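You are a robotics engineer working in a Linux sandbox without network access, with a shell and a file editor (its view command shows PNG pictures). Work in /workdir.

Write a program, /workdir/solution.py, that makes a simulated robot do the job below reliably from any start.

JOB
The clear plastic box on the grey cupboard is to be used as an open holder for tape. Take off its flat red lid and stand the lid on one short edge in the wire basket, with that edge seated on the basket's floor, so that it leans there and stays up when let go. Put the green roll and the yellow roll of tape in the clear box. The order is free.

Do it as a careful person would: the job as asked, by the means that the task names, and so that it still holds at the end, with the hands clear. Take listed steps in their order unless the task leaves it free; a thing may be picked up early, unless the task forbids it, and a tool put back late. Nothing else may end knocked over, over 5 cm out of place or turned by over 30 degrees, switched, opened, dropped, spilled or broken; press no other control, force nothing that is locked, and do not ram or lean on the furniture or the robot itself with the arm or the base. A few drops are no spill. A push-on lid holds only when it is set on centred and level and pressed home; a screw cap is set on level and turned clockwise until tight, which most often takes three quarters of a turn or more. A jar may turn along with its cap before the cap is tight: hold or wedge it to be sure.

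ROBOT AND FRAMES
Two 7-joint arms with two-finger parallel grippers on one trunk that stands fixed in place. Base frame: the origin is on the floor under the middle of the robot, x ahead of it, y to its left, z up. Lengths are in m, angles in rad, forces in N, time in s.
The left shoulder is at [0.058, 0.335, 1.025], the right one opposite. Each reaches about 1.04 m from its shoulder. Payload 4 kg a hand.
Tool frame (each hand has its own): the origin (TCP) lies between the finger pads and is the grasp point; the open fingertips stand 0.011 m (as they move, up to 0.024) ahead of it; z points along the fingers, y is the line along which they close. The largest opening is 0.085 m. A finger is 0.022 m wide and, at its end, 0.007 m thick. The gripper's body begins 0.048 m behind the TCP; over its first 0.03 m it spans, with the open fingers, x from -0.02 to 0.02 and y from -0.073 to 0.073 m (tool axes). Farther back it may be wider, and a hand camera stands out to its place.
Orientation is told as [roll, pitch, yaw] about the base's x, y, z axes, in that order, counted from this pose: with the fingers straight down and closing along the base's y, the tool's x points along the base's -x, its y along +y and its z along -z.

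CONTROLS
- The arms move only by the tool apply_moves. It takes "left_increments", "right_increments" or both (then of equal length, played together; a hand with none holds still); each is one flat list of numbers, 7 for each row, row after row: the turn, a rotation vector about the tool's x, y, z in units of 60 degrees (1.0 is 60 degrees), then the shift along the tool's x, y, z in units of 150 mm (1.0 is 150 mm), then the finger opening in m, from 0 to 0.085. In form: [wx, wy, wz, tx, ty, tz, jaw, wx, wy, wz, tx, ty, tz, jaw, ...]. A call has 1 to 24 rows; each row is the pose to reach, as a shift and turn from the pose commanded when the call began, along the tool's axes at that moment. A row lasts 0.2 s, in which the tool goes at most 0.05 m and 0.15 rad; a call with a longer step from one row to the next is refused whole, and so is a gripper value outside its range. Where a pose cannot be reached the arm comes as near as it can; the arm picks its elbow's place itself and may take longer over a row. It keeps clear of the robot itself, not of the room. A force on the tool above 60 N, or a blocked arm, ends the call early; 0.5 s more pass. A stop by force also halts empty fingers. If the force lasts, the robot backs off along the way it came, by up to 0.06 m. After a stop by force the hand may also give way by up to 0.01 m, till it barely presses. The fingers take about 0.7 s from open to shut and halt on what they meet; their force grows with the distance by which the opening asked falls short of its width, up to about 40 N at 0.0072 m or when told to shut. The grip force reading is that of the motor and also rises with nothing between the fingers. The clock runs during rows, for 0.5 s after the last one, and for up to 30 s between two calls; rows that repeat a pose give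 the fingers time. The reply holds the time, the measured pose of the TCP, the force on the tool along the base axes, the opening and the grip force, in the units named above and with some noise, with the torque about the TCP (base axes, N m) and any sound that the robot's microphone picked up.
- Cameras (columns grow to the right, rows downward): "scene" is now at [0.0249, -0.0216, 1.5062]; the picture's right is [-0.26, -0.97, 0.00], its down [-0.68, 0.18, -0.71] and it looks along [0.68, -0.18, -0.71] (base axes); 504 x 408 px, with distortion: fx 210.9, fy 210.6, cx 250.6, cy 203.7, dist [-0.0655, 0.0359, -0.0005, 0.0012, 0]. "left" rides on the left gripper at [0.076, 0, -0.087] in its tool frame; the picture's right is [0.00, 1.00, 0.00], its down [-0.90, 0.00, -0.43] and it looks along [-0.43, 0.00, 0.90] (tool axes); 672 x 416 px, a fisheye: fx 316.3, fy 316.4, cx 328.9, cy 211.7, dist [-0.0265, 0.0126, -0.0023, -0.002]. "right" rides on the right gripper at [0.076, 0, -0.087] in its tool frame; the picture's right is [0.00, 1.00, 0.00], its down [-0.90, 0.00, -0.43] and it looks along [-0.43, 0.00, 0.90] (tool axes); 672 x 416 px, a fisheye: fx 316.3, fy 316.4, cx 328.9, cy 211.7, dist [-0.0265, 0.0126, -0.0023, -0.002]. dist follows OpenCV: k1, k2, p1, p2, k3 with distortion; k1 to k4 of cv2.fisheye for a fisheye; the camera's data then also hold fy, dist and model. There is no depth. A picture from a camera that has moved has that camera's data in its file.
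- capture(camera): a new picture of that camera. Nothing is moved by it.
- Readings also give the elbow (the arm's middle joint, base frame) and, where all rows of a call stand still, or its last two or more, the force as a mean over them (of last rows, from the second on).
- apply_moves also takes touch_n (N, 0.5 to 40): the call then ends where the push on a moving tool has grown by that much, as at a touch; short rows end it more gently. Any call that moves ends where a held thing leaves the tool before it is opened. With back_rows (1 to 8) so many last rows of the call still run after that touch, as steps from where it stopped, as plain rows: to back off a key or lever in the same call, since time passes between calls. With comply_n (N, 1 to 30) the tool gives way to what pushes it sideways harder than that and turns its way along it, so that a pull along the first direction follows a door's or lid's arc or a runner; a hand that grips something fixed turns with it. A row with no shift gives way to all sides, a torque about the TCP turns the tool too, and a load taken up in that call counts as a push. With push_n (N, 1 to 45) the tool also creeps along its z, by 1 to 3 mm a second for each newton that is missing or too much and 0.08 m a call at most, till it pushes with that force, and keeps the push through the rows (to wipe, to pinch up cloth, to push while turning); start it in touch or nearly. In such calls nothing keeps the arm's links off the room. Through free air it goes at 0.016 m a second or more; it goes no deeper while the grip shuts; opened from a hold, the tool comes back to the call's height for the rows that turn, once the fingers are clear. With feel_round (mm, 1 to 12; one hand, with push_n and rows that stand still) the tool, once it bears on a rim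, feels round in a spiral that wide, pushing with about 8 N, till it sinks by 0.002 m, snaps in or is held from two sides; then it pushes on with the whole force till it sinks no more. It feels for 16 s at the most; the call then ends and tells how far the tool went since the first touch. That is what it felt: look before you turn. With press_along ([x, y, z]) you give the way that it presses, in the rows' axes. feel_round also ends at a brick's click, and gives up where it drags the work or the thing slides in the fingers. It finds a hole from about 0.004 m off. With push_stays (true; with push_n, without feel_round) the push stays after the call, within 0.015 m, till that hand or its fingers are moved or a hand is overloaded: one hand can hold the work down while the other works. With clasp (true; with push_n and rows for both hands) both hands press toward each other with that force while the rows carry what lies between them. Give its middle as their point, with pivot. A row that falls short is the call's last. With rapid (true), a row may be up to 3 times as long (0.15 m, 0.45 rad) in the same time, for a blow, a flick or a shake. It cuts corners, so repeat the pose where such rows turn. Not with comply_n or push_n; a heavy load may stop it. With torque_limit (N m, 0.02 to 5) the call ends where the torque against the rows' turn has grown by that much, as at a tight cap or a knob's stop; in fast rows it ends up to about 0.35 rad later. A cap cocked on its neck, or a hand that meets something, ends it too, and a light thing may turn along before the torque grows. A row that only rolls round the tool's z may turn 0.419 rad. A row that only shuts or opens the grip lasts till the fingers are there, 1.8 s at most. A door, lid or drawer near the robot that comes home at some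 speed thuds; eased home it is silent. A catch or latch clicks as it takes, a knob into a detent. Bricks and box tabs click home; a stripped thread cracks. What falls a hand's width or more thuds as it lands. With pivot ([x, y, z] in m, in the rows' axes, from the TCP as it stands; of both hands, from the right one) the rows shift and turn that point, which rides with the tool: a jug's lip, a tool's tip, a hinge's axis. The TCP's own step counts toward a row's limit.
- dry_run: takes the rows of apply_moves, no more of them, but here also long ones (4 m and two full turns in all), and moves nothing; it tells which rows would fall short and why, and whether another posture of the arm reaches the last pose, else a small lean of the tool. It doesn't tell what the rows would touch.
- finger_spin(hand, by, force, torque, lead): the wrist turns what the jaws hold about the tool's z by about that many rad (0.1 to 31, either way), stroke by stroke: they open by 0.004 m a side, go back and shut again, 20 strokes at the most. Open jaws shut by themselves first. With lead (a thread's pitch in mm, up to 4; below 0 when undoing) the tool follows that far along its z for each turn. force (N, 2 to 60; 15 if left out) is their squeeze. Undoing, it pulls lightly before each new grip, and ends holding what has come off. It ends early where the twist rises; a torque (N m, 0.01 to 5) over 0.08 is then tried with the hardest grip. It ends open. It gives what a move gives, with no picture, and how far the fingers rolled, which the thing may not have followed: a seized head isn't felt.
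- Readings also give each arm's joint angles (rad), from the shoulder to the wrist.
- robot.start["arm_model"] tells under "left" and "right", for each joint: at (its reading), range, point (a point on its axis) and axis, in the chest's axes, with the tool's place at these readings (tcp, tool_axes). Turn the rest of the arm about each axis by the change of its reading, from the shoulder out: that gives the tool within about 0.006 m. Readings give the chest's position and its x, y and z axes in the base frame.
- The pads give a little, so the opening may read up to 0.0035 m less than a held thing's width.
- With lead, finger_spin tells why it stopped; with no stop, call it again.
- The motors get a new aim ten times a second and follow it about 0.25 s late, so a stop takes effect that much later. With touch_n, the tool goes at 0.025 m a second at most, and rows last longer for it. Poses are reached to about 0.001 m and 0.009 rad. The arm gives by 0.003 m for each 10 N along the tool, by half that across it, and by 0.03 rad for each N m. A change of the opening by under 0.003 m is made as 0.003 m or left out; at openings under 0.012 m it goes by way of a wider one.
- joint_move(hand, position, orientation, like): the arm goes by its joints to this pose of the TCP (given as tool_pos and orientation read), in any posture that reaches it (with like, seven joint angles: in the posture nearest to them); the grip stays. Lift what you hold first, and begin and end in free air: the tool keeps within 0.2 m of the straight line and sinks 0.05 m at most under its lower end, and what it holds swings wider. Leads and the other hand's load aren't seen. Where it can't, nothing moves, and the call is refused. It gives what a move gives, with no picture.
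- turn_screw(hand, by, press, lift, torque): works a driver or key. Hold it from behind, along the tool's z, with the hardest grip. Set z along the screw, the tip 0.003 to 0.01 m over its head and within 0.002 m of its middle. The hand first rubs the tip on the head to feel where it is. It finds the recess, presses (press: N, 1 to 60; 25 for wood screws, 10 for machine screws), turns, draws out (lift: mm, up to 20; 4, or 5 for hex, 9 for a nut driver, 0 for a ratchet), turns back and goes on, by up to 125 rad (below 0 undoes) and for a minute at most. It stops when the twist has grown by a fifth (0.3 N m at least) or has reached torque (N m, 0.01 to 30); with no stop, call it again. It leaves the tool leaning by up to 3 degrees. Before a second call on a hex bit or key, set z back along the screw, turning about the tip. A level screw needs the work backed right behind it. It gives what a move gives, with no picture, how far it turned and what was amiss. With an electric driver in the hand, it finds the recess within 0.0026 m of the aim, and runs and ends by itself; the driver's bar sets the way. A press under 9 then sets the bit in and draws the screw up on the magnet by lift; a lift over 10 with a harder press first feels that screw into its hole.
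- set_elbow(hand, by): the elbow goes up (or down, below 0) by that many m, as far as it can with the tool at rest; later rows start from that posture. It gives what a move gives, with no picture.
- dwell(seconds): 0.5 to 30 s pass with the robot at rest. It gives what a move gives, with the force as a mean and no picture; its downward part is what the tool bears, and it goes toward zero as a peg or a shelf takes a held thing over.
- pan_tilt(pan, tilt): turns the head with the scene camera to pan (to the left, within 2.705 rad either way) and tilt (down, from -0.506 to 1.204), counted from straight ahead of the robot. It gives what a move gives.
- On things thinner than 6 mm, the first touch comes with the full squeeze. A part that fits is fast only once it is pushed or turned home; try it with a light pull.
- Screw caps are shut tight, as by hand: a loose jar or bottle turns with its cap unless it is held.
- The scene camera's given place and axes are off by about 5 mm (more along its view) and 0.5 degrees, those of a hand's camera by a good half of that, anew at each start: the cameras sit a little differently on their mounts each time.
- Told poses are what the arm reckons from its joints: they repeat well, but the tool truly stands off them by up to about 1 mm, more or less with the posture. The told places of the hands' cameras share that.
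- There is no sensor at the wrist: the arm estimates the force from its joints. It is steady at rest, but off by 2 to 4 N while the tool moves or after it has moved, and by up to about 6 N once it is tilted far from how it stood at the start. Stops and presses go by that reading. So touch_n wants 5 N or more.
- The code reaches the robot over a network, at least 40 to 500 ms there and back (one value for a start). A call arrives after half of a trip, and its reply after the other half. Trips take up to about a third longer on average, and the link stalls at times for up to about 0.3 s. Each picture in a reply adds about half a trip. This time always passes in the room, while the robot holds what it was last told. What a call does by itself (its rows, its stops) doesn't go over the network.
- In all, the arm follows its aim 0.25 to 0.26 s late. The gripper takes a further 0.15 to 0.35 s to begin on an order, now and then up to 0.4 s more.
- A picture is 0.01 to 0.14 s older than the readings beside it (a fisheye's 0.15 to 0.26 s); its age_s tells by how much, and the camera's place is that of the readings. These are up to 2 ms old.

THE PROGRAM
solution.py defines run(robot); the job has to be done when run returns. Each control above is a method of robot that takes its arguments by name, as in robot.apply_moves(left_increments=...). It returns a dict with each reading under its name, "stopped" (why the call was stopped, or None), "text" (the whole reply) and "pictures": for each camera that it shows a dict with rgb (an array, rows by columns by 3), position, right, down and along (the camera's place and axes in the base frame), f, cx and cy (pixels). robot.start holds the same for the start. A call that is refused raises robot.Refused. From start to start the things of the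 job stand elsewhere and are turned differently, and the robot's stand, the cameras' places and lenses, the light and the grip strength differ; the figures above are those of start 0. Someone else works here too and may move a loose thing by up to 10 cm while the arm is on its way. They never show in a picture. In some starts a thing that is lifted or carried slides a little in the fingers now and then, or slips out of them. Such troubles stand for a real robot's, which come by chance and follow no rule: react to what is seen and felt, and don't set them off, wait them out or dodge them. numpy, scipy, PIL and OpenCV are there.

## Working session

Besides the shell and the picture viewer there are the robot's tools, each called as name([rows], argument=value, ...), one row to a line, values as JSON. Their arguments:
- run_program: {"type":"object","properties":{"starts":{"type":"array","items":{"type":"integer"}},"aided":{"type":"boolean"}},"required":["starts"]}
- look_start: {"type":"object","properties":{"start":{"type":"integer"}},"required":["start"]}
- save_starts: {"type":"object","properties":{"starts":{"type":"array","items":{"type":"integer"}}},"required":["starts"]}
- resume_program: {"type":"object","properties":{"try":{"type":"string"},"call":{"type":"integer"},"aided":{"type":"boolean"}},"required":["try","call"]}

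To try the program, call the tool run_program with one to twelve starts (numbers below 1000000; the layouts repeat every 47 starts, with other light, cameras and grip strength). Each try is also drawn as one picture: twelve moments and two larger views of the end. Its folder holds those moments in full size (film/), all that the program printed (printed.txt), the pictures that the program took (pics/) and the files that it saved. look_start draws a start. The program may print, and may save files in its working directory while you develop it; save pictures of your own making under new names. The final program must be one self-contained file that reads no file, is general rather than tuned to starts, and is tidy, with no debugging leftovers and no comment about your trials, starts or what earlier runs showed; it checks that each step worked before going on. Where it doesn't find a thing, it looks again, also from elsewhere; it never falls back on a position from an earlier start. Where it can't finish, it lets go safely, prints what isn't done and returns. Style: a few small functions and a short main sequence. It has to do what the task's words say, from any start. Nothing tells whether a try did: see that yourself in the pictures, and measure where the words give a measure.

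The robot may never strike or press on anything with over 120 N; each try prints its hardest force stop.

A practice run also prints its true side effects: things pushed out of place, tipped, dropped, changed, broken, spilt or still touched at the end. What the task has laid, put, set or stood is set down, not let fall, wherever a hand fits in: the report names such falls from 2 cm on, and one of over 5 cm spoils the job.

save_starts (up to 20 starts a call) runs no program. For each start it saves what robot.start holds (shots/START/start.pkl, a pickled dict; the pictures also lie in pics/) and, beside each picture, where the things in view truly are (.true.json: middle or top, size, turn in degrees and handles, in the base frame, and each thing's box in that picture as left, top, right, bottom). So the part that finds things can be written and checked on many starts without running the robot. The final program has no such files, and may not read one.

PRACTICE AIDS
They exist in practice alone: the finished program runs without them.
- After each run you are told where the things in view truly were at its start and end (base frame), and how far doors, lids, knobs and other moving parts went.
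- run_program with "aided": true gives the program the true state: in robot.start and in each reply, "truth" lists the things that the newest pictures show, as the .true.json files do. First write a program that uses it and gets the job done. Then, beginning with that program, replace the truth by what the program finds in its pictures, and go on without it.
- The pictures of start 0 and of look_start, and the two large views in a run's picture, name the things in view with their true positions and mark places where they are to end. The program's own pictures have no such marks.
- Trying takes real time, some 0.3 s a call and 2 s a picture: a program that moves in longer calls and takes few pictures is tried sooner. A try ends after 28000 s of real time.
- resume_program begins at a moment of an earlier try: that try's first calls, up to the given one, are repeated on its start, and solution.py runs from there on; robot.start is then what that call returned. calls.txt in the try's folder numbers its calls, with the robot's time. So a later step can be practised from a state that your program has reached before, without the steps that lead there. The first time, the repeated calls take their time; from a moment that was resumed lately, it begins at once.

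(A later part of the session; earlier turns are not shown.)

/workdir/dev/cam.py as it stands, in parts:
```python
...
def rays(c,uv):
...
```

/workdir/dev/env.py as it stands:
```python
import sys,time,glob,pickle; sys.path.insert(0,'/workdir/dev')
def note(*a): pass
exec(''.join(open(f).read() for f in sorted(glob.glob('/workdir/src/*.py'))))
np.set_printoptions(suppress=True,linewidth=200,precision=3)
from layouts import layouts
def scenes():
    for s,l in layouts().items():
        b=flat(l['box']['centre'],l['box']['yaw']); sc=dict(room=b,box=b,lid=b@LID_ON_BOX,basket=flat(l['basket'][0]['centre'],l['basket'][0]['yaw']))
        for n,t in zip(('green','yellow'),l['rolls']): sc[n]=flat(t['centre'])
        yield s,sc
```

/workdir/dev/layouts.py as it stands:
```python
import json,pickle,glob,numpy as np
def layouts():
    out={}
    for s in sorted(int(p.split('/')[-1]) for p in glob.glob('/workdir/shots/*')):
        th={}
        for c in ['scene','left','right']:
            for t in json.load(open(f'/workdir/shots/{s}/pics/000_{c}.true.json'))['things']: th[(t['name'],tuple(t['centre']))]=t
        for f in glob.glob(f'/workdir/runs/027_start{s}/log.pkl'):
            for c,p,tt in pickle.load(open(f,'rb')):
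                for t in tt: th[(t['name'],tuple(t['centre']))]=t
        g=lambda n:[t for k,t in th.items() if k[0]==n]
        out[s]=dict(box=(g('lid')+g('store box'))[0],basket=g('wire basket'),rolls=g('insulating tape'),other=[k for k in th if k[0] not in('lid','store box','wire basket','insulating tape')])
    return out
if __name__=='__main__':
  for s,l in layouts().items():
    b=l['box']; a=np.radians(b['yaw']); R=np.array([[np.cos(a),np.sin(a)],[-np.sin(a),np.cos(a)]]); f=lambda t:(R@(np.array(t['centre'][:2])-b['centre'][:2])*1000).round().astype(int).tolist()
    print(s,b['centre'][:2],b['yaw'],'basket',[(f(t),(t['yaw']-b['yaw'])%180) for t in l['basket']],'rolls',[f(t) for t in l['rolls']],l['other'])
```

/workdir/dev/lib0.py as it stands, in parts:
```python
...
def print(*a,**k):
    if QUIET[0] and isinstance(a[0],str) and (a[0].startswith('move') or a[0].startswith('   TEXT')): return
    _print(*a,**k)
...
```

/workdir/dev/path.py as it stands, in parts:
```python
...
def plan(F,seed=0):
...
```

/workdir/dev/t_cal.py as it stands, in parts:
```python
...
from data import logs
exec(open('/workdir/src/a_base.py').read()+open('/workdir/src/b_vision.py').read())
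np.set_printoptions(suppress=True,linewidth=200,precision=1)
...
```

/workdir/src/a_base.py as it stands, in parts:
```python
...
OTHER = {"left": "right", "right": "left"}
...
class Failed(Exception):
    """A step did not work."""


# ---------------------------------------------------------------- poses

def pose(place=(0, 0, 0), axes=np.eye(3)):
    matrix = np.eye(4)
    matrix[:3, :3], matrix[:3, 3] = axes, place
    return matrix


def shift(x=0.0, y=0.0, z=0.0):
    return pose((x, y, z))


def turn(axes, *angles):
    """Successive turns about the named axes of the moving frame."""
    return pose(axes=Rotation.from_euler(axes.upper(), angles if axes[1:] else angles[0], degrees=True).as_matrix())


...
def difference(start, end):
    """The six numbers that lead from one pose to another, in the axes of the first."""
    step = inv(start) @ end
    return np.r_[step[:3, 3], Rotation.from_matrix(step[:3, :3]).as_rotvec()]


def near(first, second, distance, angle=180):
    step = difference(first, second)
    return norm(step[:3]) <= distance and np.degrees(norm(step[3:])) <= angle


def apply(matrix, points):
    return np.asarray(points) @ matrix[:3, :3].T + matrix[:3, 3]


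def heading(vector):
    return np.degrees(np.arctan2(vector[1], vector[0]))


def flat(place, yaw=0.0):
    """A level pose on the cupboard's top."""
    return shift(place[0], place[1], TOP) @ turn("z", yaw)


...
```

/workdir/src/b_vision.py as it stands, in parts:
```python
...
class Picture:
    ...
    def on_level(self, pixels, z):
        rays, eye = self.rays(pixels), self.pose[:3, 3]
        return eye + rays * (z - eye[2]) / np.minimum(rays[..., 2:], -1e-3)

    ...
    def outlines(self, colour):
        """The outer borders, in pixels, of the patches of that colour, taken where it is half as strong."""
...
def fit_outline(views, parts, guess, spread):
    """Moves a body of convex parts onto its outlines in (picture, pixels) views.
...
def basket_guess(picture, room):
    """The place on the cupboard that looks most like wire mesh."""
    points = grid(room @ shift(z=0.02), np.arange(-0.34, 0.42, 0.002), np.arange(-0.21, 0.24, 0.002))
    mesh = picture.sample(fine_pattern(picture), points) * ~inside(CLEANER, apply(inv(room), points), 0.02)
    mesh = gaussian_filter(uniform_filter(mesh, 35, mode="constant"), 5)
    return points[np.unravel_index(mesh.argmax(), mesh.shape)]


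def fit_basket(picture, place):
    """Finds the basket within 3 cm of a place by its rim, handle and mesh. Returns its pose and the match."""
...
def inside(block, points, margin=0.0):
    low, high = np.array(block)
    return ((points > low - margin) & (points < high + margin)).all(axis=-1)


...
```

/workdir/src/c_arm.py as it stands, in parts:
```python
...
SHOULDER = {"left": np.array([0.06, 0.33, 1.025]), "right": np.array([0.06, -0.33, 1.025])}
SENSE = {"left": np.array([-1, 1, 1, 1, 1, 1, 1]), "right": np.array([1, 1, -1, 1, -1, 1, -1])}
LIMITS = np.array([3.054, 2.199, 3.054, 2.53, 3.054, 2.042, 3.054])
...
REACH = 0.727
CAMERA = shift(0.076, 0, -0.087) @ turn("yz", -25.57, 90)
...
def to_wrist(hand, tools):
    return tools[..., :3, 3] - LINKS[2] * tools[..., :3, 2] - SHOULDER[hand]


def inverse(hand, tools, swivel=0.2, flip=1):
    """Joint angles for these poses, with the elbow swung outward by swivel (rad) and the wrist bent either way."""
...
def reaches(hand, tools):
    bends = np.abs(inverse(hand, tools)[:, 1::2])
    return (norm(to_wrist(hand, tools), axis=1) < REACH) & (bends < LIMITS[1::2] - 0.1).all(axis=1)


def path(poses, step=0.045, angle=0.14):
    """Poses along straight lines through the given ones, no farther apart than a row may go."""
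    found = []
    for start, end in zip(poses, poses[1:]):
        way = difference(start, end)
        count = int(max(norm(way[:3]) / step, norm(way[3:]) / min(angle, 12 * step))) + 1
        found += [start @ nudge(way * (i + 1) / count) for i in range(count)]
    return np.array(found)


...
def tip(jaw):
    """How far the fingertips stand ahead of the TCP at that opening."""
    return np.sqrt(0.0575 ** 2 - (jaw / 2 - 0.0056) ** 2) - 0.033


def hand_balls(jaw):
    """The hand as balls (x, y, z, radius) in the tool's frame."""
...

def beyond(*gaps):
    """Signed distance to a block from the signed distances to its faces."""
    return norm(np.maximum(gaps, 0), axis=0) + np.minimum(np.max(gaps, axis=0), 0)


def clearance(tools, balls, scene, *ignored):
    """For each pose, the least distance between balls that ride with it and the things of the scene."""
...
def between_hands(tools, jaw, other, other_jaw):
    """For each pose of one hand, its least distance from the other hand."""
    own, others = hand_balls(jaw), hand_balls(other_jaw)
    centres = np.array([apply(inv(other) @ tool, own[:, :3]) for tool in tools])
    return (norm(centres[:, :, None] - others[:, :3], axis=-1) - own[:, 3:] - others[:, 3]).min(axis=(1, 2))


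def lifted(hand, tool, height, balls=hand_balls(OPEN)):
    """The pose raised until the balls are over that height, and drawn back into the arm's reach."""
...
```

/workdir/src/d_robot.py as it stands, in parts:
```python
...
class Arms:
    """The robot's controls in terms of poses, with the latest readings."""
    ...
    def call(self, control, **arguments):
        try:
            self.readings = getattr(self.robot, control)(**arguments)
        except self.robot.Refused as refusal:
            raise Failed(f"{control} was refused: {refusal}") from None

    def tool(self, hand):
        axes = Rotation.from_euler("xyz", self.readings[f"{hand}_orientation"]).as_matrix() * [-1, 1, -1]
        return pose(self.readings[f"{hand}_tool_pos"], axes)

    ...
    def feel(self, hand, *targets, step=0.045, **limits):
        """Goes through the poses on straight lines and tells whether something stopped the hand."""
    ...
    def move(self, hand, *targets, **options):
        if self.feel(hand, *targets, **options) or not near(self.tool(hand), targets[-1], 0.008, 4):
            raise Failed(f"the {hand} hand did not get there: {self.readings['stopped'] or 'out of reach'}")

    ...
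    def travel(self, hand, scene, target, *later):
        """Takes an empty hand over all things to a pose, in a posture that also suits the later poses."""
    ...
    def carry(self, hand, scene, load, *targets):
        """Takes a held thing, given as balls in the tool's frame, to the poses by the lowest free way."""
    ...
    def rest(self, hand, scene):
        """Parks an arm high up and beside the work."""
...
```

```bash
cd /workdir && cat > src/e_look.py <<'E'
# ---------------------------------------------------------------- finding things

LEVEL = np.array([0.02, 0.02, 1e-5, 1e-5, 1e-5, 0.2])
LOOSE = np.array([0.01, 0.01, 0.01, 0.2, 0.2, 0.2])
IN_HAND = np.array([0.01, 0.01, 0.001, 0.02, 0.02, 0.2])
CUPBOARD = ((-0.345, -0.205, -1), (0.63, 0.24, 1))


def look_at(arms, scene, hand, target, distance, liking=None):
    """Brings a hand's camera to the free viewpoint that is liked best; by default a steep one."""
    bearing = heading(target - SHOULDER[hand])
    angles = np.array(list(product(range(-100, 101, 10), range(25, 76, 10))))
    tools = np.array([pose(target) @ aim(bearing + yaw, pitch, 90) @ shift(z=-distance) @ inv(CAMERA)
                      for yaw, pitch in angles])
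    rating = liking(tools @ CAMERA) if liking else -np.abs(angles - [0, 65]) @ [0.004, 0.02]
    free = reaches(hand, tools) & (clearance(tools, hand_balls(OPEN), scene) > 0.04)
    free &= between_hands(tools, OPEN, arms.tool(OTHER[hand]), OPEN) > 0.04
    if not free.any():
        raise Failed("no free viewpoint")
    arms.travel(hand, scene, tools[np.where(free, rating, -np.inf).argmax()])


def spot_level(picture, colour, parts, rest, allowed):
    """The pose of a thing of that colour that lies level at an allowed place, or None."""
    corners, fits = apply(rest, np.vstack(parts)), []
    for outline in picture.outlines(colour):
        ground = picture.on_level(outline, TOP + corners[:, 2].mean())
        middle, sides, yaw = cv2.minAreaRect(ground[:, :2].astype(np.float32))
        if 0.7 < max(sides) / np.ptp(corners[:, 0]) < 1.8 and allowed(np.r_[middle, TOP]):
            guess = flat(middle, yaw + 90 * (sides[1] > sides[0])) @ rest
            fits.append(fit_outline([(picture, outline)], parts, guess, LEVEL))
    note("spot", colour, [(f[0][:2, 3], f[1]) for f in fits])  #D
    return max(fits, key=lambda fit: fit[1], default=(None, 0))


def spot_closed_box(pictures):
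    """The box's pose by the lid on it, with its y toward the robot, or None."""
    lid, share = max((spot_level(picture, "red", LID, LID_ON_BOX, lambda place: norm(place[:2]) < 1.2)
                      for picture in pictures), key=lambda fit: fit[1])
    if share > 0.55:
        return lid @ inv(LID_ON_BOX) @ turn("z", 180 * (lid[:2, 1] @ lid[:2, 3] > 0))


def spot_roll(pictures, scene, colour):
    def allowed(place):
        return inside(CUPBOARD, apply(inv(scene["room"]), place))

    roll, share = max((spot_level(picture, colour, ROLL, np.eye(4), allowed) for picture in pictures),
                      key=lambda fit: fit[1])
    if share > 0.5:
        return flat(roll[:2, 3])


def spot_basket(pictures, scene, place=None):
    basket, match = max((fit_basket(picture, basket_guess(picture, scene["room"]) if place is None else place)
                         for picture in pictures), key=lambda fit: fit[1])
    note("basket", basket[:2, 3], heading(basket[:, 0]) % 180, match)  #D
    if match > 1.2:
        return basket @ turn("z", 180 * (basket[:, 0] @ scene.get("basket", basket)[:, 0] < 0))


def follow_lid(pictures, guess, spread):
    """The lid's pose near a guess, or None."""
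    views = []
    for picture in pictures:
        to = guess[:3, 3] - picture.pose[:3, 3]
        views += [(picture, outline) for outline in picture.outlines("red")
                  if np.median(norm(np.cross(picture.rays(outline), to), axis=1)) < 0.13]
    lid, share = fit_outline(views, LID, guess, spread) if views else (None, 0)
    note("follow", share, lid is not None and difference(guess, lid) * [1e3, 1e3, 1e3, 57.3, 57.3, 57.3], lid is not None and apply(lid, [0, 0, -0.0085]))  #D
    if share > 0.45:
        return lid


def find_room(arms):
    """The frame of the cupboard, from the start's pictures or else from a sweep of the head."""
    box = spot_closed_box(map(Picture, arms.robot.start["pictures"].values()))
    for pan in (0, 0.8, -0.8):
        if box is None:
            for hand in HANDS:
                arms.rest(hand, {"room": turn("z", np.degrees(pan)) @ shift(0.8)})
            arms.call("pan_tilt", pan=pan, tilt=0.75)
            box = spot_closed_box([arms.picture("scene")])
    if box is None:
        raise Failed("the box with the red lid is nowhere to be seen")
    return box


def survey(arms, scene):
    """Looks over the cupboard with both hands and brings the scene up to date."""
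    room = scene["room"]
    look_at(arms, scene, "right", apply(room, [-0.2, 0.04, 0]), 0.38)
    look_at(arms, scene, "left", apply(room, [0.08, 0, 0]), 0.38)
    pictures = [arms.picture(hand) for hand in HANDS]
    box = spot_closed_box(pictures)
    if box is not None:
        scene["box"], scene["lid"] = box, box @ LID_ON_BOX
        scene["basket"] = spot_basket(pictures[:1], scene)
    for colour in ROLLS:
        roll = spot_roll(pictures, scene, colour)
        if roll is not None:
            scene[colour] = roll


E
cat > src/f_rolls.py <<'E'
# ---------------------------------------------------------------- the rolls

ROLLS = ("green", "yellow")
ROLL_BALLS = np.array([[0.0215 * np.cos(a), 0.0215 * np.sin(a), 0.0095, 0.0095] for a in np.arange(8) * np.pi / 4])
HOVER = shift(z=0.08)
SPINS = np.array([turn("z", yaw) for yaw in range(0, 360, 10)])


def roll_grips():
    """Grips on a roll, by its wall or across it: the tool's pose, the opening before, the width and a cost."""
    for tilt in range(0, 65, 8):
        lean = np.radians(tilt)
        height = 0.003 + 0.011 * np.sin(lean)
        ahead = (0.011 / np.cos(lean) - 0.011 * np.cos(lean) + (0.019 - height) * np.tan(lean)) / 2
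        kinds = [(ahead, side * 0.0213, 0.038, 0.019) for side in (1, -1) if tilt < 35] + [(0.004, 0, OPEN, 0.062)]
        for x, y, opening, width in kinds:
            yield shift(x, y, height) @ aim(0, 90 - tilt) @ shift(z=-tip(width)), opening, width, lean ** 2


def room_for(hand, tools, jaw, scene, *ignored):
    """The clearance of poses that are approached from above; -1 for those out of reach."""
    room = np.full(len(tools), -1.0)
    bearing = heading(tools[:, :3, 3].mean(axis=0) - SHOULDER[hand])
    able = (norm(to_wrist(hand, tools), axis=1) < REACH) & (tools[:, :3, 0] @ turn("z", bearing)[:3, 0] > -0.3)
    if able.any():
        able[able] = reaches(hand, tools[able]) & reaches(hand, shift(z=0.06) @ tools[able])
        room[able] = np.minimum(*(clearance(shift(z=z) @ tools[able], hand_balls(jaw), scene, *ignored)
                                  for z in (0, 0.05)))
    return room


def plan_roll(scene, colour, goals, costs):
    """The best way to take a roll to one of the goals: hand, grip, opening, width and the two tool poses."""
    goals, costs = (goals[:, None] @ SPINS).reshape(-1, 4, 4), np.repeat(costs, len(SPINS))
    plans = []
    for hand, (grip, opening, width, cost) in product(HANDS, roll_grips()):
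        picks, places = scene[colour] @ SPINS @ grip, goals @ grip
        at_pick = np.minimum(room_for(hand, picks, opening, scene, colour), 0.007)
        if at_pick.max() > 0.002:
            at_place = np.minimum(room_for(hand, places, width + 0.01, scene, colour), 0.006)
            rating = np.where(at_place > 0, 200 * at_place - costs, -np.inf)
            pick = (200 * at_pick - norm(to_wrist(hand, picks), axis=1)).argmax()
            plans.append((rating.max() + 200 * at_pick[pick] - 2 * cost,
                          hand, grip, opening, width, picks[pick], places[rating.argmax()]))
    best = max(plans, key=lambda plan: plan[0], default=[-np.inf])
    note("roll plan", best[0], best[1:2], best[3:5])  #D
    return best[1:] if best[0] > -np.inf else None


def places_in_box(scene, colour):
    """Poses of a roll with its lowest edge on the box's floor, and what speaks against each."""
    leans = [turn("xy", across, along) for across, along in product(range(-16, 17, 8), range(-24, 25, 6))]
    goals = np.array([scene["box"] @ shift(x, 0, 0.004 + 0.031 * norm(lean[:2, 2])) @ lean
                      for x in (0.036, -0.036) for lean in leans])
    goals = goals[clearance(goals, ROLL_BALLS, scene, colour, "box", "lid") > -0.003]
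    return goals, 30 * (goals[:, 2, 3] - TOP) - 10 * apply(inv(scene["box"]), goals[:, :3, 3])[:, 0]


def move_roll(arms, scene, colour, plan):
    hand, grip, opening, width, pick, place = plan
    arms.rest(OTHER[hand], scene)
    arms.travel(hand, scene, lifted(hand, HOVER @ pick, 0), pick, HOVER @ pick, HOVER @ place, place)
    roll = spot_roll([arms.picture(hand)], scene, colour)
    if roll is None or not near(roll, scene[colour], 0.01):
        raise Failed(f"the {colour} roll is no longer there")
    pick = roll @ inv(scene.pop(colour)) @ pick
    arms.grip(hand, opening)
    arms.move(hand, shift(z=0.025) @ pick, step=0.02)
    arms.move(hand, pick, step=0.005, touch_n=10)
    if abs(arms.grip(hand, 0) - width) > 0.006:
        raise Failed(f"the fingers missed the {colour} roll")
    arms.carry(hand, scene, held(ROLL_BALLS, grip), lifted(hand, HOVER @ place, 0), place)
    if abs(arms.width(hand) - width) > 0.006:
        raise Failed(f"the {colour} roll slipped")
    arms.picture(hand)  #D
    arms.feel(hand, shift(z=0.06) @ place, place, step=0.005, touch_n=8)
    arms.grip(hand, width + 0.003, width + 0.012)
    scene[colour] = flat((place @ inv(grip))[:3, 3])
    arms.move(hand, shift(z=0.06) @ place, lifted(hand, HOVER @ place, 0), step=0.01)
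    arms.grip(hand, OPEN)


E
cat > src/g_lid.py <<'E'
# ---------------------------------------------------------------- the lid

LID_BALLS = np.array([[x, y, -0.012, 0.018] for x in (-0.072, -0.036, 0, 0.036, 0.072) for y in (-0.032, 0, 0.032)])
HALF_TURN = turn("z", 180)
BACK = shift(z=-0.06)
HOLD = [shift(x, 0, z) @ aim(0, 20) for x, z in ((-0.105, 0.1), (-0.105, 0.04), (-0.052, 0.022))]
PINCHES = [shift(x, 0.046, -0.0175) @ aim(-90, pitch, -90) @ shift(0, 0.0085, -tip(0.017))
           for pitch, x in ((10, 0), (18, 0), (18, -0.02), (18, 0.02), (18, -0.04), (18, 0.04), (26, -0.04), (26, 0.04))]
LID_GRIPS = [shift(0.05, side * 0.021, -0.0085) @ aim(-side * (90 + angle), 0, roll) @ shift(z=-tip(0.017))
             for side in (1, -1) for angle in (0, 15, 30, 45) for roll in (90, -90)]

# The handle halves the basket, so the lid's foot goes into one half and turns to its diagonal on the way down.
# Each stage: the middle of the foot in the basket's frame (mm), then yaw, lean and tilt in the lid's own plane.
WAY_IN = np.array([[40, -9, 80, -104, 13, -13], [41, -9, 42, -104, 13, -13], [41.4, -11.3, 31, -115.4, 13, -13],
                   [38.8, -15.5, 23.5, -120, 13, -13], [38.8, -15.5, 20, -120, 13, -13]])
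UPRIGHT = pose((0, 0, 0.085), np.array([[0, 1, 0], [0, 0, 1], [1, 0, 0]]))
WAYS_IN = [np.array([side @ shift(*row[:3] / 1000) @ turn("zxy", *row[3:]) @ UPRIGHT for row in rows])
           for side in (np.eye(4), HALF_TURN) for rows in (WAY_IN, WAY_IN * [1, -1, 1, -1, 1, -1] + [0, 0, 0, 180, 0, 0])]


def take_off_lid(arms, scene):
    """The right hand holds the box while the left one pinches the lid's edge and pulls it off. Returns the grip."""
    holds = scene["box"] @ HOLD
    free = [pinch for pinch in PINCHES if clearance(path(scene["lid"] @ [pinch @ BACK, pinch], 0.01), hand_balls(0.03),
                                                    scene, "lid", "box").min() > 0.004]
    if not free:
        raise Failed("there is no room to pinch the lid")
    pinch = free[0]
    pinch = TEST.get("pinch", pinch)  #D
    arms.travel("right", scene, *holds)
    box = spot_closed_box([arms.picture("left")])
    if box is None or not near(box, scene["box"], 0.008, 4):
        raise Failed("the box is no longer there")
    arms.move("right", *box @ HOLD[1:], step=0.005, touch_n=15)
    if not 0.07 < arms.grip("right", 0) < 0.083:
        raise Failed("the fingers missed the box")
    lid = follow_lid([arms.picture("left")], box @ LID_ON_BOX, LEVEL)
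    if lid is None:
        raise Failed("the lid is hidden")
    scene["lid"], scene["box"] = lid, lid @ inv(LID_ON_BOX)
    note("box by grip", difference(scene["box"] @ HOLD[2], arms.tool("right")) * [1e3, 1e3, 1e3, 57.3, 57.3, 57.3])  #D
    arms.grip("left", 0.03)
    arms.travel("left", scene, lid @ pinch @ shift(z=-0.03), lid @ pinch)
    follow_lid([arms.picture("left")], lid, LOOSE * [1, 1, 1, 1e-4, 1e-4, 1e-4])  #D
    arms.move("left", lid @ pinch, step=0.005)
    if not 0.014 < arms.grip("left", 0) < 0.022:
        raise Failed("the fingers missed the lid")
    arms.move("left", shift(z=0.018) @ lid @ pinch, step=0.002, touch_n=40)
    arms.picture("left")  #D
    if not 0.014 < arms.width("left") < 0.022:
        raise Failed("the fingers slid off the lid")
    arms.grip("right", OPEN)
    arms.move("right", *scene["box"] @ HOLD[1::-1], step=0.012)
    del scene["lid"]
    return shift(*pinch[:3, 3] + tip(0.017) * pinch[:3, 2]) @ aim(-90, 0, -90) @ shift(z=-tip(0.017))


def plan_standing(scene, choices):
    """Of (hand, grip, bonus) choices, the best for standing the lid in the basket, with the lid's way in."""
    plans = []
    for (hand, grip, bonus), way in product(choices, WAYS_IN):
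        tools = scene["basket"] @ way @ grip
        tools = np.array([*tools, tools[-1] @ BACK])
        room = clearance(tools, hand_balls(0.06), scene, "lid").min()
        if reaches(hand, tools).all() and room > 0.008:
            beside = clearance(scene["basket"] @ way[-1:], LID_BALLS, scene, "lid", "basket", "room")[0]
            rating = bonus + 40 * min(room, 0.03) + 40 * min(beside, 0.015) + 0.5 * tools[-1, 2, 0]
            rating -= 10 * max(norm(to_wrist(hand, tools), axis=1).max() - 0.68, 0)
            rating -= 2 * max(np.abs(inverse(hand, tools)[:, 5]).max() - 1.3, 0)
            plans.append((rating, hand, grip, way))
    if not plans:
        raise Failed("the basket is out of reach")
    return max(plans, key=lambda plan: plan[0])[1:]


def plan_handover(scene, giver, now, grip, wanted):
    """Where the lid changes hands with little motion: its pose, the giver's grip and the taker's."""
    lids = np.array([scene["room"] @ shift(x, y, z) @ turn("zy", yaw, roll) for x, y, z, yaw, roll in product(
        (-0.28, -0.2, -0.12, -0.04), (0.04, 0.1, 0.16, 0.3), (0.15, 0.22), range(0, 360, 15), range(0, 360, 45))])
    lids = lids[reaches(giver, lids @ grip) & reaches(giver, lids @ grip @ BACK)]
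    lids = lids[(clearance(lids @ grip, hand_balls(0.04), scene) > 0.02) & (clearance(lids, LID_BALLS, scene) > 0.02)]
    ways = np.array([difference(now, tool) for tool in lids @ grip])
    costs = 2 * norm(ways[:, :3], axis=1) + norm(ways[:, 3:], axis=1) + strain(giver, lids @ grip)
    costs += ~inside(CUPBOARD, apply(inv(scene["room"]), lids[:, :3, 3]), -0.07)
    plans = []
    for new, twist in product(wanted, (np.eye(4), HALF_TURN)):
        if between_hands([twist @ new], 0.04, grip, 0.04)[0] > 0.012:
            tools = lids @ twist @ new
            able = reaches(OTHER[giver], tools) & reaches(OTHER[giver], tools @ BACK)
            able[able] = clearance(tools[able] @ BACK, hand_balls(0.04), scene) > 0.025
            able[able] = clearance(tools[able], hand_balls(0.04), scene) > 0.02
            total = np.where(able, costs + strain(OTHER[giver], tools), np.inf)
            plans.append((total.min(), lids[total.argmin()] @ twist, twist @ grip, new))
    best = min(plans, key=lambda plan: plan[0], default=[np.inf])
    if best[0] == np.inf:
        raise Failed("the lid cannot change hands")
    note("handover", best[0], apply(inv(scene["room"]), best[1][:3, 3]), best[1][:3, 0], best[1][:3, 2])  #D
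    return best[1:]


def check_held(arms, hand):
    if not 0.012 < arms.width(hand) < 0.024:
        raise Failed("the lid slipped out of the fingers")


def hand_over(arms, scene, giver, grip, wanted, later):
    """Passes the lid to the other hand, which takes one of the wanted grips. Returns that grip."""
    taker = OTHER[giver]
    lid, grip, new = plan_handover(scene, giver, arms.tool(giver), grip, wanted)
    ready = lid @ new @ BACK
    arms.travel(taker, scene, lifted(taker, ready, OVER_ALL), ready, lid @ new, *(stage @ new for stage in later))
    arms.carry(giver, scene, held(LID_BALLS, grip), lid @ grip)
    check_held(arms, giver)
    lid = follow_lid([arms.picture(hand) for hand in HANDS], arms.tool(giver) @ inv(grip), LOOSE)
    if lid is None:
        raise Failed("the lid is not seen in the hand")
    arms.grip(taker, 0.045)
    arms.move(taker, lid @ new @ BACK)
    arms.move(taker, lid @ new, step=0.012)
    arms.grip(taker, 0)
    check_held(arms, taker)
    arms.grip(giver, 0.045)
    arms.move(giver, arms.tool(giver) @ BACK, step=0.02)
    arms.grip(giver, OPEN)
    arms.rest(giver, scene)
    return new


def stand_lid(arms, scene, hand, grip, way):
    """Sets the lid into the basket while the other hand's camera watches, and lets go."""
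    watcher = OTHER[hand]
    lids = scene["basket"] @ way
    arms.carry(hand, scene, held(LID_BALLS, grip), *lids @ grip)
    across = np.cross([0, 0, 1], lids[0, :3, 3] - SHOULDER[hand]) * SENSE[hand][0]
    look_at(arms, {**scene, "lid": lids[0]}, watcher, apply(lids[-1], [0, 0, 0]), 0.3,
            lambda views: np.abs(views[:, :3, 2] @ lids[-1, :3, 2]) - views[:, 2, 2] - 2 * (views[:, :3, 2] @ across > 0))
    pictures = [arms.picture(watcher), arms.picture(hand)]
    check_held(arms, hand)
    lid = follow_lid(pictures, arms.tool(hand) @ inv(grip), IN_HAND)
    basket = spot_basket(pictures[:1], scene, scene["basket"][:3, 3])
    if lid is None or basket is None:
        raise Failed("the lid and the basket are not both seen")
    scene["basket"], grip = basket, inv(lid) @ arms.tool(hand)
    tools = basket @ way @ grip
    arms.move(hand, *tools[:2], step=0.008)
    if not arms.feel(hand, tools[2], step=0.002, touch_n=8):
        arms.feel(hand, *tools[3:], step=0.0008, touch_n=5)
    in_basket("felt", basket, arms.tool(hand) @ inv(grip))  #D
    lid = follow_lid([arms.picture(watcher), arms.picture(hand)], arms.tool(hand) @ inv(grip), IN_HAND)
    in_basket("seen", basket, lid)  #D
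    arms.grip(hand, 0.021, 0.028, 0.036, 0.046, 0.06)
    lid = follow_lid([arms.picture(watcher), arms.picture(hand)], lid, LOOSE)
    in_basket("open", basket, lid)  #D
    arms.move(hand, arms.tool(hand) @ BACK, step=0.008)
    scene["lid"] = follow_lid([arms.picture(watcher), arms.picture(hand)], lid, LOOSE)
    in_basket("left", basket, scene["lid"])  #D
    arms.grip(hand, OPEN)


def move_lid(arms, scene):
    hand, wanted, way = plan_standing(scene, [(hand, grip, 0.5 * (hand == "right")) for hand in HANDS for grip in LID_GRIPS])
    grip = take_off_lid(arms, scene)
    if hand == "left":
        grip = hand_over(arms, scene, "left", grip, LID_GRIPS, [])
    grip = hand_over(arms, scene, OTHER[hand], grip, [wanted], scene["basket"] @ way)
    stand_lid(arms, scene, hand, grip, way)


E
cat > src/h_main.py <<'E'
def run(robot):
    arms = Arms(robot)
    scene = {"room": find_room(arms)}
    survey(arms, scene)
    scene["room"] = scene["box"]
    move_lid(arms, scene)
    for colour in ROLLS:
        move_roll(arms, scene, colour, plan_roll(scene, colour, *places_in_box(scene, colour)))
    survey(arms, scene)
E
python - <<'E'
s=open('/workdir/src/c_arm.py').read()
s=s.replace('''def path(poses''','''def strain(hand, tools):
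    """A cost that grows as poses stretch the arm or bend its joints far."""
    bends = np.abs(inverse(hand, tools)[:, 1::2]) - LIMITS[1::2]
    return 10 * np.maximum(norm(to_wrist(hand, tools), axis=1) - 0.68, 0) + 2 * np.maximum(bends + 0.6, 0).sum(axis=1)


def path(poses''')
s=s.replace('''def beyond(''','''def held(balls, grip):
    return np.c_[apply(inv(grip), balls[:, :3]), balls[:, 3]]


def beyond(''')
open('/workdir/src/c_arm.py','w').write(s)
s=open('/workdir/src/g_lid.py').read()
s=s.replace('''            rating -= 10 * max(norm(to_wrist(hand, tools), axis=1).max() - 0.68, 0)
            rating -= 2 * max(np.abs(inverse(hand, tools)[:, 5]).max() - 1.3, 0)
            plans.append((rating, hand, grip, way))''','''            plans.append((rating - strain(hand, tools).max(), hand, grip, way))''')
open('/workdir/src/g_lid.py','w').write(s)
E
cat > dev/t2.py <<'E'
exec(open('/workdir/dev/env.py').read())
print(PINCHES[0]@shift(z=tip(0.017)))
def idx(L,x): return [i for i,y in enumerate(L) if y is x][0]
def ang(T): return int(heading(T[:3,2])),int(np.degrees(-np.arcsin(T[2,2])))
for s,sc in scenes():
    t0=time.time()
    try:
        hand,g,way=plan_standing(sc,[(h,g,0.5*(h=='right')) for h in HANDS for g in LID_GRIPS]); T=sc['basket']@way[-1]@g
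        o=[hand,idx(LID_GRIPS,g),idx(WAYS_IN,way),ang(T),round(norm(to_wrist(hand,T)),3)]
        lid=sc.pop('lid'); grip=PINCHES[0]; now=lid@grip
        def ho(giver,now,grip,w):
            L,gg,new=plan_handover(sc,giver,now,grip,w); o.append((idx(LID_GRIPS,new),apply(inv(sc['room']),L[:3,3]).round(2).tolist(),'turn',int(57*norm(difference(now,L@gg)[3:])),'nz',round(L[2,2],1),ang(L@gg),ang(L@new))); return L@new,new
        if hand=='left': now,grip=ho('left',now,grip,LID_GRIPS)
        now,grip=ho(OTHER[hand],now,grip,[g]); o.append(int(57*norm(difference(now,T)[3:])))
        print(s,*o,round(time.time()-t0,1))
    except Failed as e: print(s,e)
E
python dev/t2.py | sed 's/np.float64//g'
```

```text
[[ 1.     0.     0.     0.   ]
 [ 0.    -0.174 -0.985  0.045]
 [-0.     0.985 -0.174 -0.009]
 [ 0.     0.     0.     1.   ]]
0 right 10 0 (4, 1) 0.678 (10, [-0.2, 0.1, 0.15], 'turn', 103, 'nz', (-0.0), (-95, 0), (75, 14)) 74 0.3
1 left 12 0 (67, 16) 0.548 (6, [-0.04, 0.04, 0.15], 'turn', 44, 'nz', (1.0), (-45, 9), (89, 0)) (12, [-0.04, 0.04, 0.15], 'turn', 29, 'nz', (1.0), (59, 0), (-45, 0)) 137 0.7
2 right 3 3 (33, 1) 0.596 (3, [-0.04, 0.16, 0.15], 'turn', 29, 'nz', (1.0), (-79, 9), (85, 0)) 91 0.3
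3 left 3 1 (-23, 1) 0.667 (12, [-0.04, 0.04, 0.15], 'turn', 0, 'nz', (1.0), (-50, 9), (-20, 0)) (3, [-0.04, 0.04, 0.15], 'turn', 0, 'nz', (1.0), (-20, 0), (-65, 0)) 84 0.9
4 left 8 3 (-9, 12) 0.553 (14, [-0.04, 0.04, 0.15], 'turn', 0, 'nz', (1.0), (-42, 9), (2, 0)) (8, [-0.2, 0.1, 0.22], 'turn', 147, 'nz', (-0.0), (92, 44), (-87, 0)) 176 0.9
5 the basket is out of reach
6 right 8 3 (-10, 12) 0.634 (8, [-0.2, 0.16, 0.15], 'turn', 59, 'nz', (1.0), (-99, 9), (80, 0)) 105 0.3
7 right 10 0 (9, 1) 0.544 (10, [-0.2, 0.1, 0.15], 'turn', 103, 'nz', (-0.0), (-101, 0), (69, 14)) 63 0.3
8 the basket is out of reach
9 left 10 3 (-3, 27) 0.512 (6, [-0.04, 0.04, 0.15], 'turn', 29, 'nz', (1.0), (-70, 9), (64, 0)) (10, [-0.04, 0.04, 0.15], 'turn', 0, 'nz', (1.0), (65, 0), (-55, 0)) 101 0.8
10 left 8 3 (-6, 12) 0.553 (12, [-0.04, 0.04, 0.15], 'turn', 0, 'nz', (1.0), (-39, 9), (-9, 0)) (8, [-0.12, 0.16, 0.22], 'turn', 147, 'nz', (-0.0), (95, 29), (-84, 0)) 176 0.9
11 left 3 1 (-18, 1) 0.503 (12, [-0.04, 0.04, 0.15], 'turn', 0, 'nz', (1.0), (-48, 9), (-18, 0)) (3, [-0.04, 0.04, 0.15], 'turn', 0, 'nz', (1.0), (-18, 0), (-63, 0)) 86 0.9
12 right 10 0 (9, 1) 0.634 (10, [-0.2, 0.1, 0.15], 'turn', 103, 'nz', (-0.0), (-93, 0), (77, 14)) 71 0.3
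13 right 10 0 (16, 1) 0.504 (10, [-0.12, 0.1, 0.15], 'turn', 103, 'nz', (-0.0), (-97, 0), (73, 14)) 60 0.3
14 left 8 3 (-10, 12) 0.532 (14, [-0.04, 0.04, 0.22], 'turn', 0, 'nz', (1.0), (-43, 9), (1, 0)) (8, [-0.12, 0.1, 0.22], 'turn', 147, 'nz', (-0.0), (91, 44), (-88, 0)) 176 0.8
15 left 10 2 (-50, 1) 0.658 (14, [-0.04, 0.04, 0.22], 'turn', 0, 'nz', (1.0), (-44, 9), (0, 0)) (10, [-0.2, 0.16, 0.15], 'turn', 89, 'nz', (1.0), (90, 0), (-119, 0)) 99 0.8
16 left 8 3 (-10, 12) 0.587 (14, [-0.04, 0.04, 0.15], 'turn', 14, 'nz', (1.0), (-19, 9), (25, 0)) (8, [-0.12, 0.1, 0.15], 'turn', 167, 'nz', (-0.7), (95, 29), (-49, 0)) 145 0.7
17 left 3 1 (-29, 1) 0.652 (6, [-0.04, 0.1, 0.15], 'turn', 14, 'nz', (1.0), (-66, 9), (69, 0)) (3, [-0.04, 0.1, 0.15], 'turn', 0, 'nz', (1.0), (68, 0), (-81, 0)) 89 0.8
18 left 8 3 (-23, 12) 0.641 (14, [-0.04, 0.04, 0.15], 'turn', 0, 'nz', (1.0), (-40, 9), (4, 0)) (8, [-0.2, 0.16, 0.15], 'turn', 110, 'nz', (0.7), (100, 29), (-115, 0)) 148 0.8
19 left 3 1 (-18, 1) 0.513 (14, [-0.04, 0.04, 0.15], 'turn', 0, 'nz', (1.0), (-48, 9), (-3, 0)) (3, [-0.04, 0.04, 0.15], 'turn', 0, 'nz', (1.0), (-3, 0), (-63, 0)) 86 0.9
20 right 8 3 (78, 12) 0.634 (8, [-0.2, 0.16, 0.15], 'turn', 59, 'nz', (1.0), (-111, 9), (68, 0)) 78 0.3
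21 right 3 1 (10, 1) 0.584 (3, [-0.04, 0.16, 0.15], 'turn', 29, 'nz', (1.0), (-77, 9), (87, 0)) 105 0.3
22 left 8 3 (-8, 12) 0.514 (14, [-0.04, 0.04, 0.15], 'turn', 0, 'nz', (1.0), (-41, 9), (3, 0)) (8, [-0.2, 0.16, 0.15], 'turn', 110, 'nz', (0.7), (99, 29), (-116, 0)) 155 0.8
23 right 12 2 (-12, 16) 0.536 (12, [-0.04, 0.04, 0.15], 'turn', 0, 'nz', (1.0), (-50, 9), (-20, 0)) 78 0.3
24 right 10 2 (7, 1) 0.572 (10, [-0.2, 0.1, 0.15], 'turn', 85, 'nz', (0.7), (-110, 7), (72, 10)) 69 0.3
25 right 10 2 (5, 1) 0.592 (10, [-0.2, 0.1, 0.15], 'turn', 103, 'nz', (-0.0), (-101, 0), (69, 14)) 67 0.3
26 the basket is out of reach
27 right 3 3 (58, 1) 0.497 (3, [-0.04, 0.16, 0.15], 'turn', 29, 'nz', (1.0), (-69, 9), (95, 0)) 84 0.3
28 right 3 3 (49, 1) 0.657 (3, [-0.04, 0.16, 0.15], 'turn', 29, 'nz', (1.0), (-75, 9), (89, 0)) 85 0.3
29 right 1 2 (-15, 12) 0.597 (1, [-0.04, 0.16, 0.15], 'turn', 44, 'nz', (1.0), (-95, 9), (84, 0)) 126 0.3
30 left 3 1 (-20, 1) 0.535 (12, [-0.04, 0.04, 0.15], 'turn', 0, 'nz', (1.0), (-50, 9), (-20, 0)) (3, [-0.04, 0.04, 0.15], 'turn', 0, 'nz', (1.0), (-20, 0), (-65, 0)) 86 0.9
31 right 3 1 (9, 1) 0.523 (3, [-0.04, 0.16, 0.15], 'turn', 29, 'nz', (1.0), (-76, 9), (88, 0)) 106 0.3
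32 right 12 0 (20, 16) 0.645 (12, [-0.04, 0.04, 0.15], 'turn', 0, 'nz', (1.0), (-46, 9), (-16, 0)) 89 0.3
33 right 3 1 (17, 1) 0.491 (3, [-0.04, 0.16, 0.15], 'turn', 29, 'nz', (1.0), (-71, 9), (93, 0)) 104 0.3
```

```bash
cd /workdir && cat > dev/t3.py <<'E'
exec(open('/workdir/dev/env.py').read())
CH=[(h,g,0.5*(h=='right')) for h in HANDS for g in LID_GRIPS]
def ok(sc):
    try: return plan_standing(sc,CH)[0][0]
    except Failed: return '.'
for s,sc in scenes():
    if s in(5,8,26):
        for h in HANDS:
            R=[]
            for gi,g in enumerate(LID_GRIPS):
                for wi,w in enumerate(WAYS_IN):
                    T=sc['basket']@w@g; T=np.array([*T,T[-1]@BACK]); c=clearance(T,hand_balls(.06),sc,'lid'); sp=REACH-norm(to_wrist(h,T),axis=1); j=np.abs(inverse(h,T)[:,5]).max()
                    R.append((min(c.min()-.008,sp.min()),gi,wi,c,sp,j))
            print(s,h,max(R,key=lambda r:r[0]))
    if s in(0,2,3,5,8,15,16,17,18,26,27,32,4):
        print(s,''.join(ok({**sc,'basket':flat(sc['basket'][:3,3],heading(sc['room'][:,0])+y)}) for y in range(0,180,6)))
E
python dev/t3.py | sed 's/np.float64//g'
```

```text
0 llllrrrrrrrrrrrrrrr........lll
2 lllrrrrrrrrrrrrrrrrr......llll
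3 lrrrrrrrrrrrrrrrr...........ll
4 lllllrrrrrrrrrrrrrrrr...llllll
5 left ((-0.2202768599148912), 12, 1, array([0.025, 0.024, 0.023, 0.026, 0.026, 0.067]), array([-0.22 , -0.214, -0.171, -0.153, -0.152, -0.136]), (1.4898411409083643))
5 right ((-0.02425894331221427), 3, 0, array([-0.015, -0.016, -0.002,  0.004,  0.004,  0.014]), array([0.001, 0.006, 0.038, 0.052, 0.052, 0.096]), (0.890006951435971))
5 lrrrrrrrrrrrrrrrr.........llll
8 left ((-0.05464710889286217), 0, 3, array([ 0.022,  0.002, -0.023, -0.022, -0.022,  0.003]), array([-0.05 , -0.055,  0.012,  0.033,  0.033,  0.064]), (1.2857569386057146))
8 right ((-0.12288912911537653), 2, 0, array([-0.099, -0.099, -0.044, -0.025, -0.025, -0.033]), array([-0.123, -0.119, -0.07 , -0.05 , -0.049, -0.02 ]), (1.3189208214744914))
8 llrrrrrrrrrrrrrrrr.......lllll
15 llllllllrrrrrllrrrrrrl...lllll
16 lllllllllllllllll.....llllllll
17 lrrrrrrlrrrrrrr............lll
18 rrrrrrrrrrrrrrrrr......lllllll
26 left ((-0.004536537692365061), 2, 3, array([0.017, 0.01 , 0.039, 0.026, 0.025, 0.051]), array([-0.004, -0.005,  0.054,  0.07 ,  0.069,  0.119]), (0.9313855067482699))
26 right ((-0.19989079233404394), 13, 1, array([0.047, 0.042, 0.04 , 0.042, 0.042, 0.083]), array([-0.2  , -0.193, -0.149, -0.13 , -0.13 , -0.116]), (1.5353582339762792))
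26 llrrrrrrrrrrrrrrr.........llll
27 llrrrrrrrrrrrrrrrrrrrrrrrrllll
32 llllrrrrrrrrrrrrrrr........lll
```

```bash
cd /workdir && python - <<'E'
s=open('src/a_base.py').read()
s=s.replace("return np.r_[step[:3, 3], Rotation.from_matrix(step[:3, :3]).as_rotvec()]","return np.concatenate([step[..., :3, 3], Rotation.from_matrix(step[..., :3, :3]).as_rotvec()], axis=-1)")
open('src/a_base.py','w').write(s)
s=open('src/g_lid.py').read()
a=s.index('def plan_handover'); b=s.index('def check_held')
s=s[:a]+'''def handovers(scene, giver, now, grip, wanted):
    """For each wanted grip of the other hand, the cheapest handover: cost, lid's pose, giver's grip, taker's grip."""
    taker, balls, lids = OTHER[giver], hand_balls(0.045), scene["room"] @ MEETINGS
    lids = lids[reaches(giver, lids @ grip) & reaches(giver, lids @ grip @ BACK)]
    lids = lids[np.minimum(clearance(lids @ grip, balls, scene), clearance(lids, LID_BALLS, scene)) > 0.02]
    ways = difference(now, lids @ grip)
    costs = 2 * norm(ways[:, :3], axis=1) + norm(ways[:, 3:], axis=1) + strain(giver, lids @ grip)
    costs += ~inside(CUPBOARD, apply(inv(scene["room"]), lids[:, :3, 3]), -0.07)
    for new, twist in product(wanted, (np.eye(4), HALF_TURN)):
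        apart, tools = between_hands([twist @ new], 0.045, grip, 0.045)[0], lids @ twist @ new
        able = (apart > 0.012) & reaches(taker, tools) & reaches(taker, tools @ BACK)
        able[able] = np.minimum(clearance(tools[able], balls, scene), clearance(tools[able] @ BACK, balls, scene)) > 0.02
        if able.any():
            total = np.where(able, costs + strain(taker, tools) - 40 * min(apart, 0.02), np.inf)
            yield total.min(), lids[total.argmin()] @ twist, twist @ grip, new


def plan_handover(scene, giver, now, grip, hand, wanted):
    """The next handover on the way to that hand and grip; a hand changes its own grip by way of the other one."""
    if giver != hand:
        plans = handovers(scene, giver, now, grip, [wanted])
    else:
        plans = [(cost + 0.7 * back[0], lid, old, new) for cost, lid, old, new in handovers(scene, giver, now, grip, LID_GRIPS)
                 for back in handovers(scene, OTHER[giver], lid @ new, new, [wanted])]
    return cheapest(plans, "the lid cannot change hands")


'''+s[b:]
s=s.replace('''def hand_over(arms, scene, giver, grip, wanted, later):
    """Passes the lid to the other hand, which takes one of the wanted grips. Returns that grip."""
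    taker = OTHER[giver]
    lid, grip, new = plan_handover(scene, giver, arms.tool(giver), grip, wanted)
''','''def hand_over(arms, scene, giver, plan, later):
    """Passes the lid to the other hand. Returns that hand and its grip."""
    taker, (lid, grip, new) = OTHER[giver], plan
    note("handover", apply(inv(scene["room"]), lid[:3, 3]), lid[:3, 0], lid[:3, 2], between_hands([new], 0.045, grip, 0.045))  #D
''').replace('''    arms.rest(giver, scene)
    return new''','''    arms.rest(giver, scene)
    return taker, new''')
s=s.replace('''    grip = take_off_lid(arms, scene)
    if hand == "left":
        grip = hand_over(arms, scene, "left", grip, LID_GRIPS, [])
    grip = hand_over(arms, scene, OTHER[hand], grip, [wanted], scene["basket"] @ way)
''','''    holder, grip = "left", take_off_lid(arms, scene)
    while holder != hand or grip is not wanted:
        plan = plan_handover(scene, holder, arms.tool(holder), grip, hand, wanted)
        holder, grip = hand_over(arms, scene, holder, plan, scene["basket"] @ way if holder != hand else [])
''')
s=s.replace('''            plans.append((rating - strain(hand, tools).max(), hand, grip, way))
    if not plans:
        raise Failed("the basket is out of reach")
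    return max(plans, key=lambda plan: plan[0])[1:]''','''            plans.append((strain(hand, tools).max() - rating, hand, grip, way))
    return cheapest(plans, "the basket is out of reach")''')
open('src/g_lid.py','w').write(s)
s=open('src/a_base.py').read()
s=s.replace('''    """A step did not work."""

''','''    """A step did not work."""


def cheapest(plans, lack):
    """The plan with the least cost, without that cost, which is its first item."""
    best = min(plans, key=lambda plan: plan[0], default=[np.inf])
    if best[0] == np.inf:
        raise Failed(lack)
    return best[1:]

''')
open('src/a_base.py','w').write(s)
E
cat > dev/wrap.py <<'E'

# ======== dev wrapper
import traceback, pickle, time
np.set_printoptions(suppress=True,linewidth=250,precision=4)
_LOG=open('trace.txt','w'); _PICS=[]; TEST={}
def note(*a): print('#',*[round(float(x),3) if isinstance(x,float) else x for x in a],file=_LOG,flush=True)
def in_basket(tag,basket,lid):
    if lid is None: return note(tag,None)
    L=inv(basket)@lid@inv(UPRIGHT); x=np.r_[L[:3,3]*1e3,Rotation.from_matrix(L[:3,:3]).as_euler('ZXY',degrees=True)]
    if x[0]<0: x=x*[-1,-1,1,1,1,1]+[0,0,0,180,0,0]
    x[3]=(x[3]+180)%360-180
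    if x[3]>-90: x=x*[1,-1,1,-1,1,-1]+[0,0,0,-180,0,0]
    note('INBASKET',tag,x.round(1))
class _Proxy:
    def __init__(s,r): s.r=r; s.start=r.start; s.Refused=r.Refused; s.n=0; s.last={}
    def __getattr__(s,name):
        def f(**k):
            s.n+=1; st=traceback.extract_stack(); where='>'.join(x.name for x in st[:-1] if x.filename==st[-1].filename and x.name not in('run','call','<listcomp>','<genexpr>'))
            try: r=getattr(s.r,name)(**k)
            except s.r.Refused as e: print(s.n,name,where,'REFUSED',e,file=_LOG,flush=True); raise
            h=k.get('hand') or k.get('camera') or ('left' if 'left_increments' in k else 'right' if 'right_increments' in k else None)
            o=f"{s.n} t{r.get('t')} {where} {h}"
            if name=='dry_run': o+=' '+r['text']
            elif name=='capture': _PICS.append((s.n,h,r['pictures'][h],r.get('truth'))); o+=f' PIC{len(_PICS)}'
            elif h: o+=f" p{r[h+'_tool_pos']} F{r[h+'_wrist_force']} w{r[h+'_grip_width']} q{np.round(r[h+'_joint angles'],1).tolist()}".replace(', ',',')
            if 'like' in k and np.abs(np.array(k['like'])-r[h+'_joint angles']).max()>0.5: o+=f" UNLIKE{np.round(k['like'],1).tolist()}"
            if r.get('stopped'): o+=' STOP '+str(r['stopped'])[:160]
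            x={a:b for a,b in r.items() if a not in s.start and a!='truth' and name!='dry_run'}
            if x: o+=' X'+str(x)[:200]
            if name!='dwell' or x: print(o,file=_LOG,flush=True)
            for t in r.get('truth') or []:
                if t['name'] in('lid','store box','wire basket','insulating tape'):
                    v=f"{t['centre']} y{t['yaw']} t{t['tilt']} {t['foot_top_z']}"; L=s.last.setdefault(t['name'],[])
                    if v not in L[-3 if 'tape' in t['name'] else -1:]: print('     =',t['name'],v,file=_LOG,flush=True); L.append(v)
            return {a:b for a,b in r.items() if a!='truth'}
        return f
_run=run
def run(robot):
    try: _setup(robot); _run(_Proxy(robot))
    except Exception as e:
        traceback.print_exc(file=_LOG); _LOG.flush(); print('EXC',repr(e)[:200])
    finally: pickle.dump(_PICS,open('pics.pkl','wb')); note('cpu',time.process_time())
def _setup(robot): pass
E
cat > dev/build.sh <<'E'
#!/bin/bash
cd /workdir
if [ "$1" = final ]; then cat src/*.py | grep -v '#D$' > solution.py; else cat src/*.py dev/wrap.py "$@" > solution.py; fi
python -m py_compile solution.py && wc -l solution.py
E
chmod +x dev/build.sh; dev/build.sh
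```

```text
908 solution.py
```

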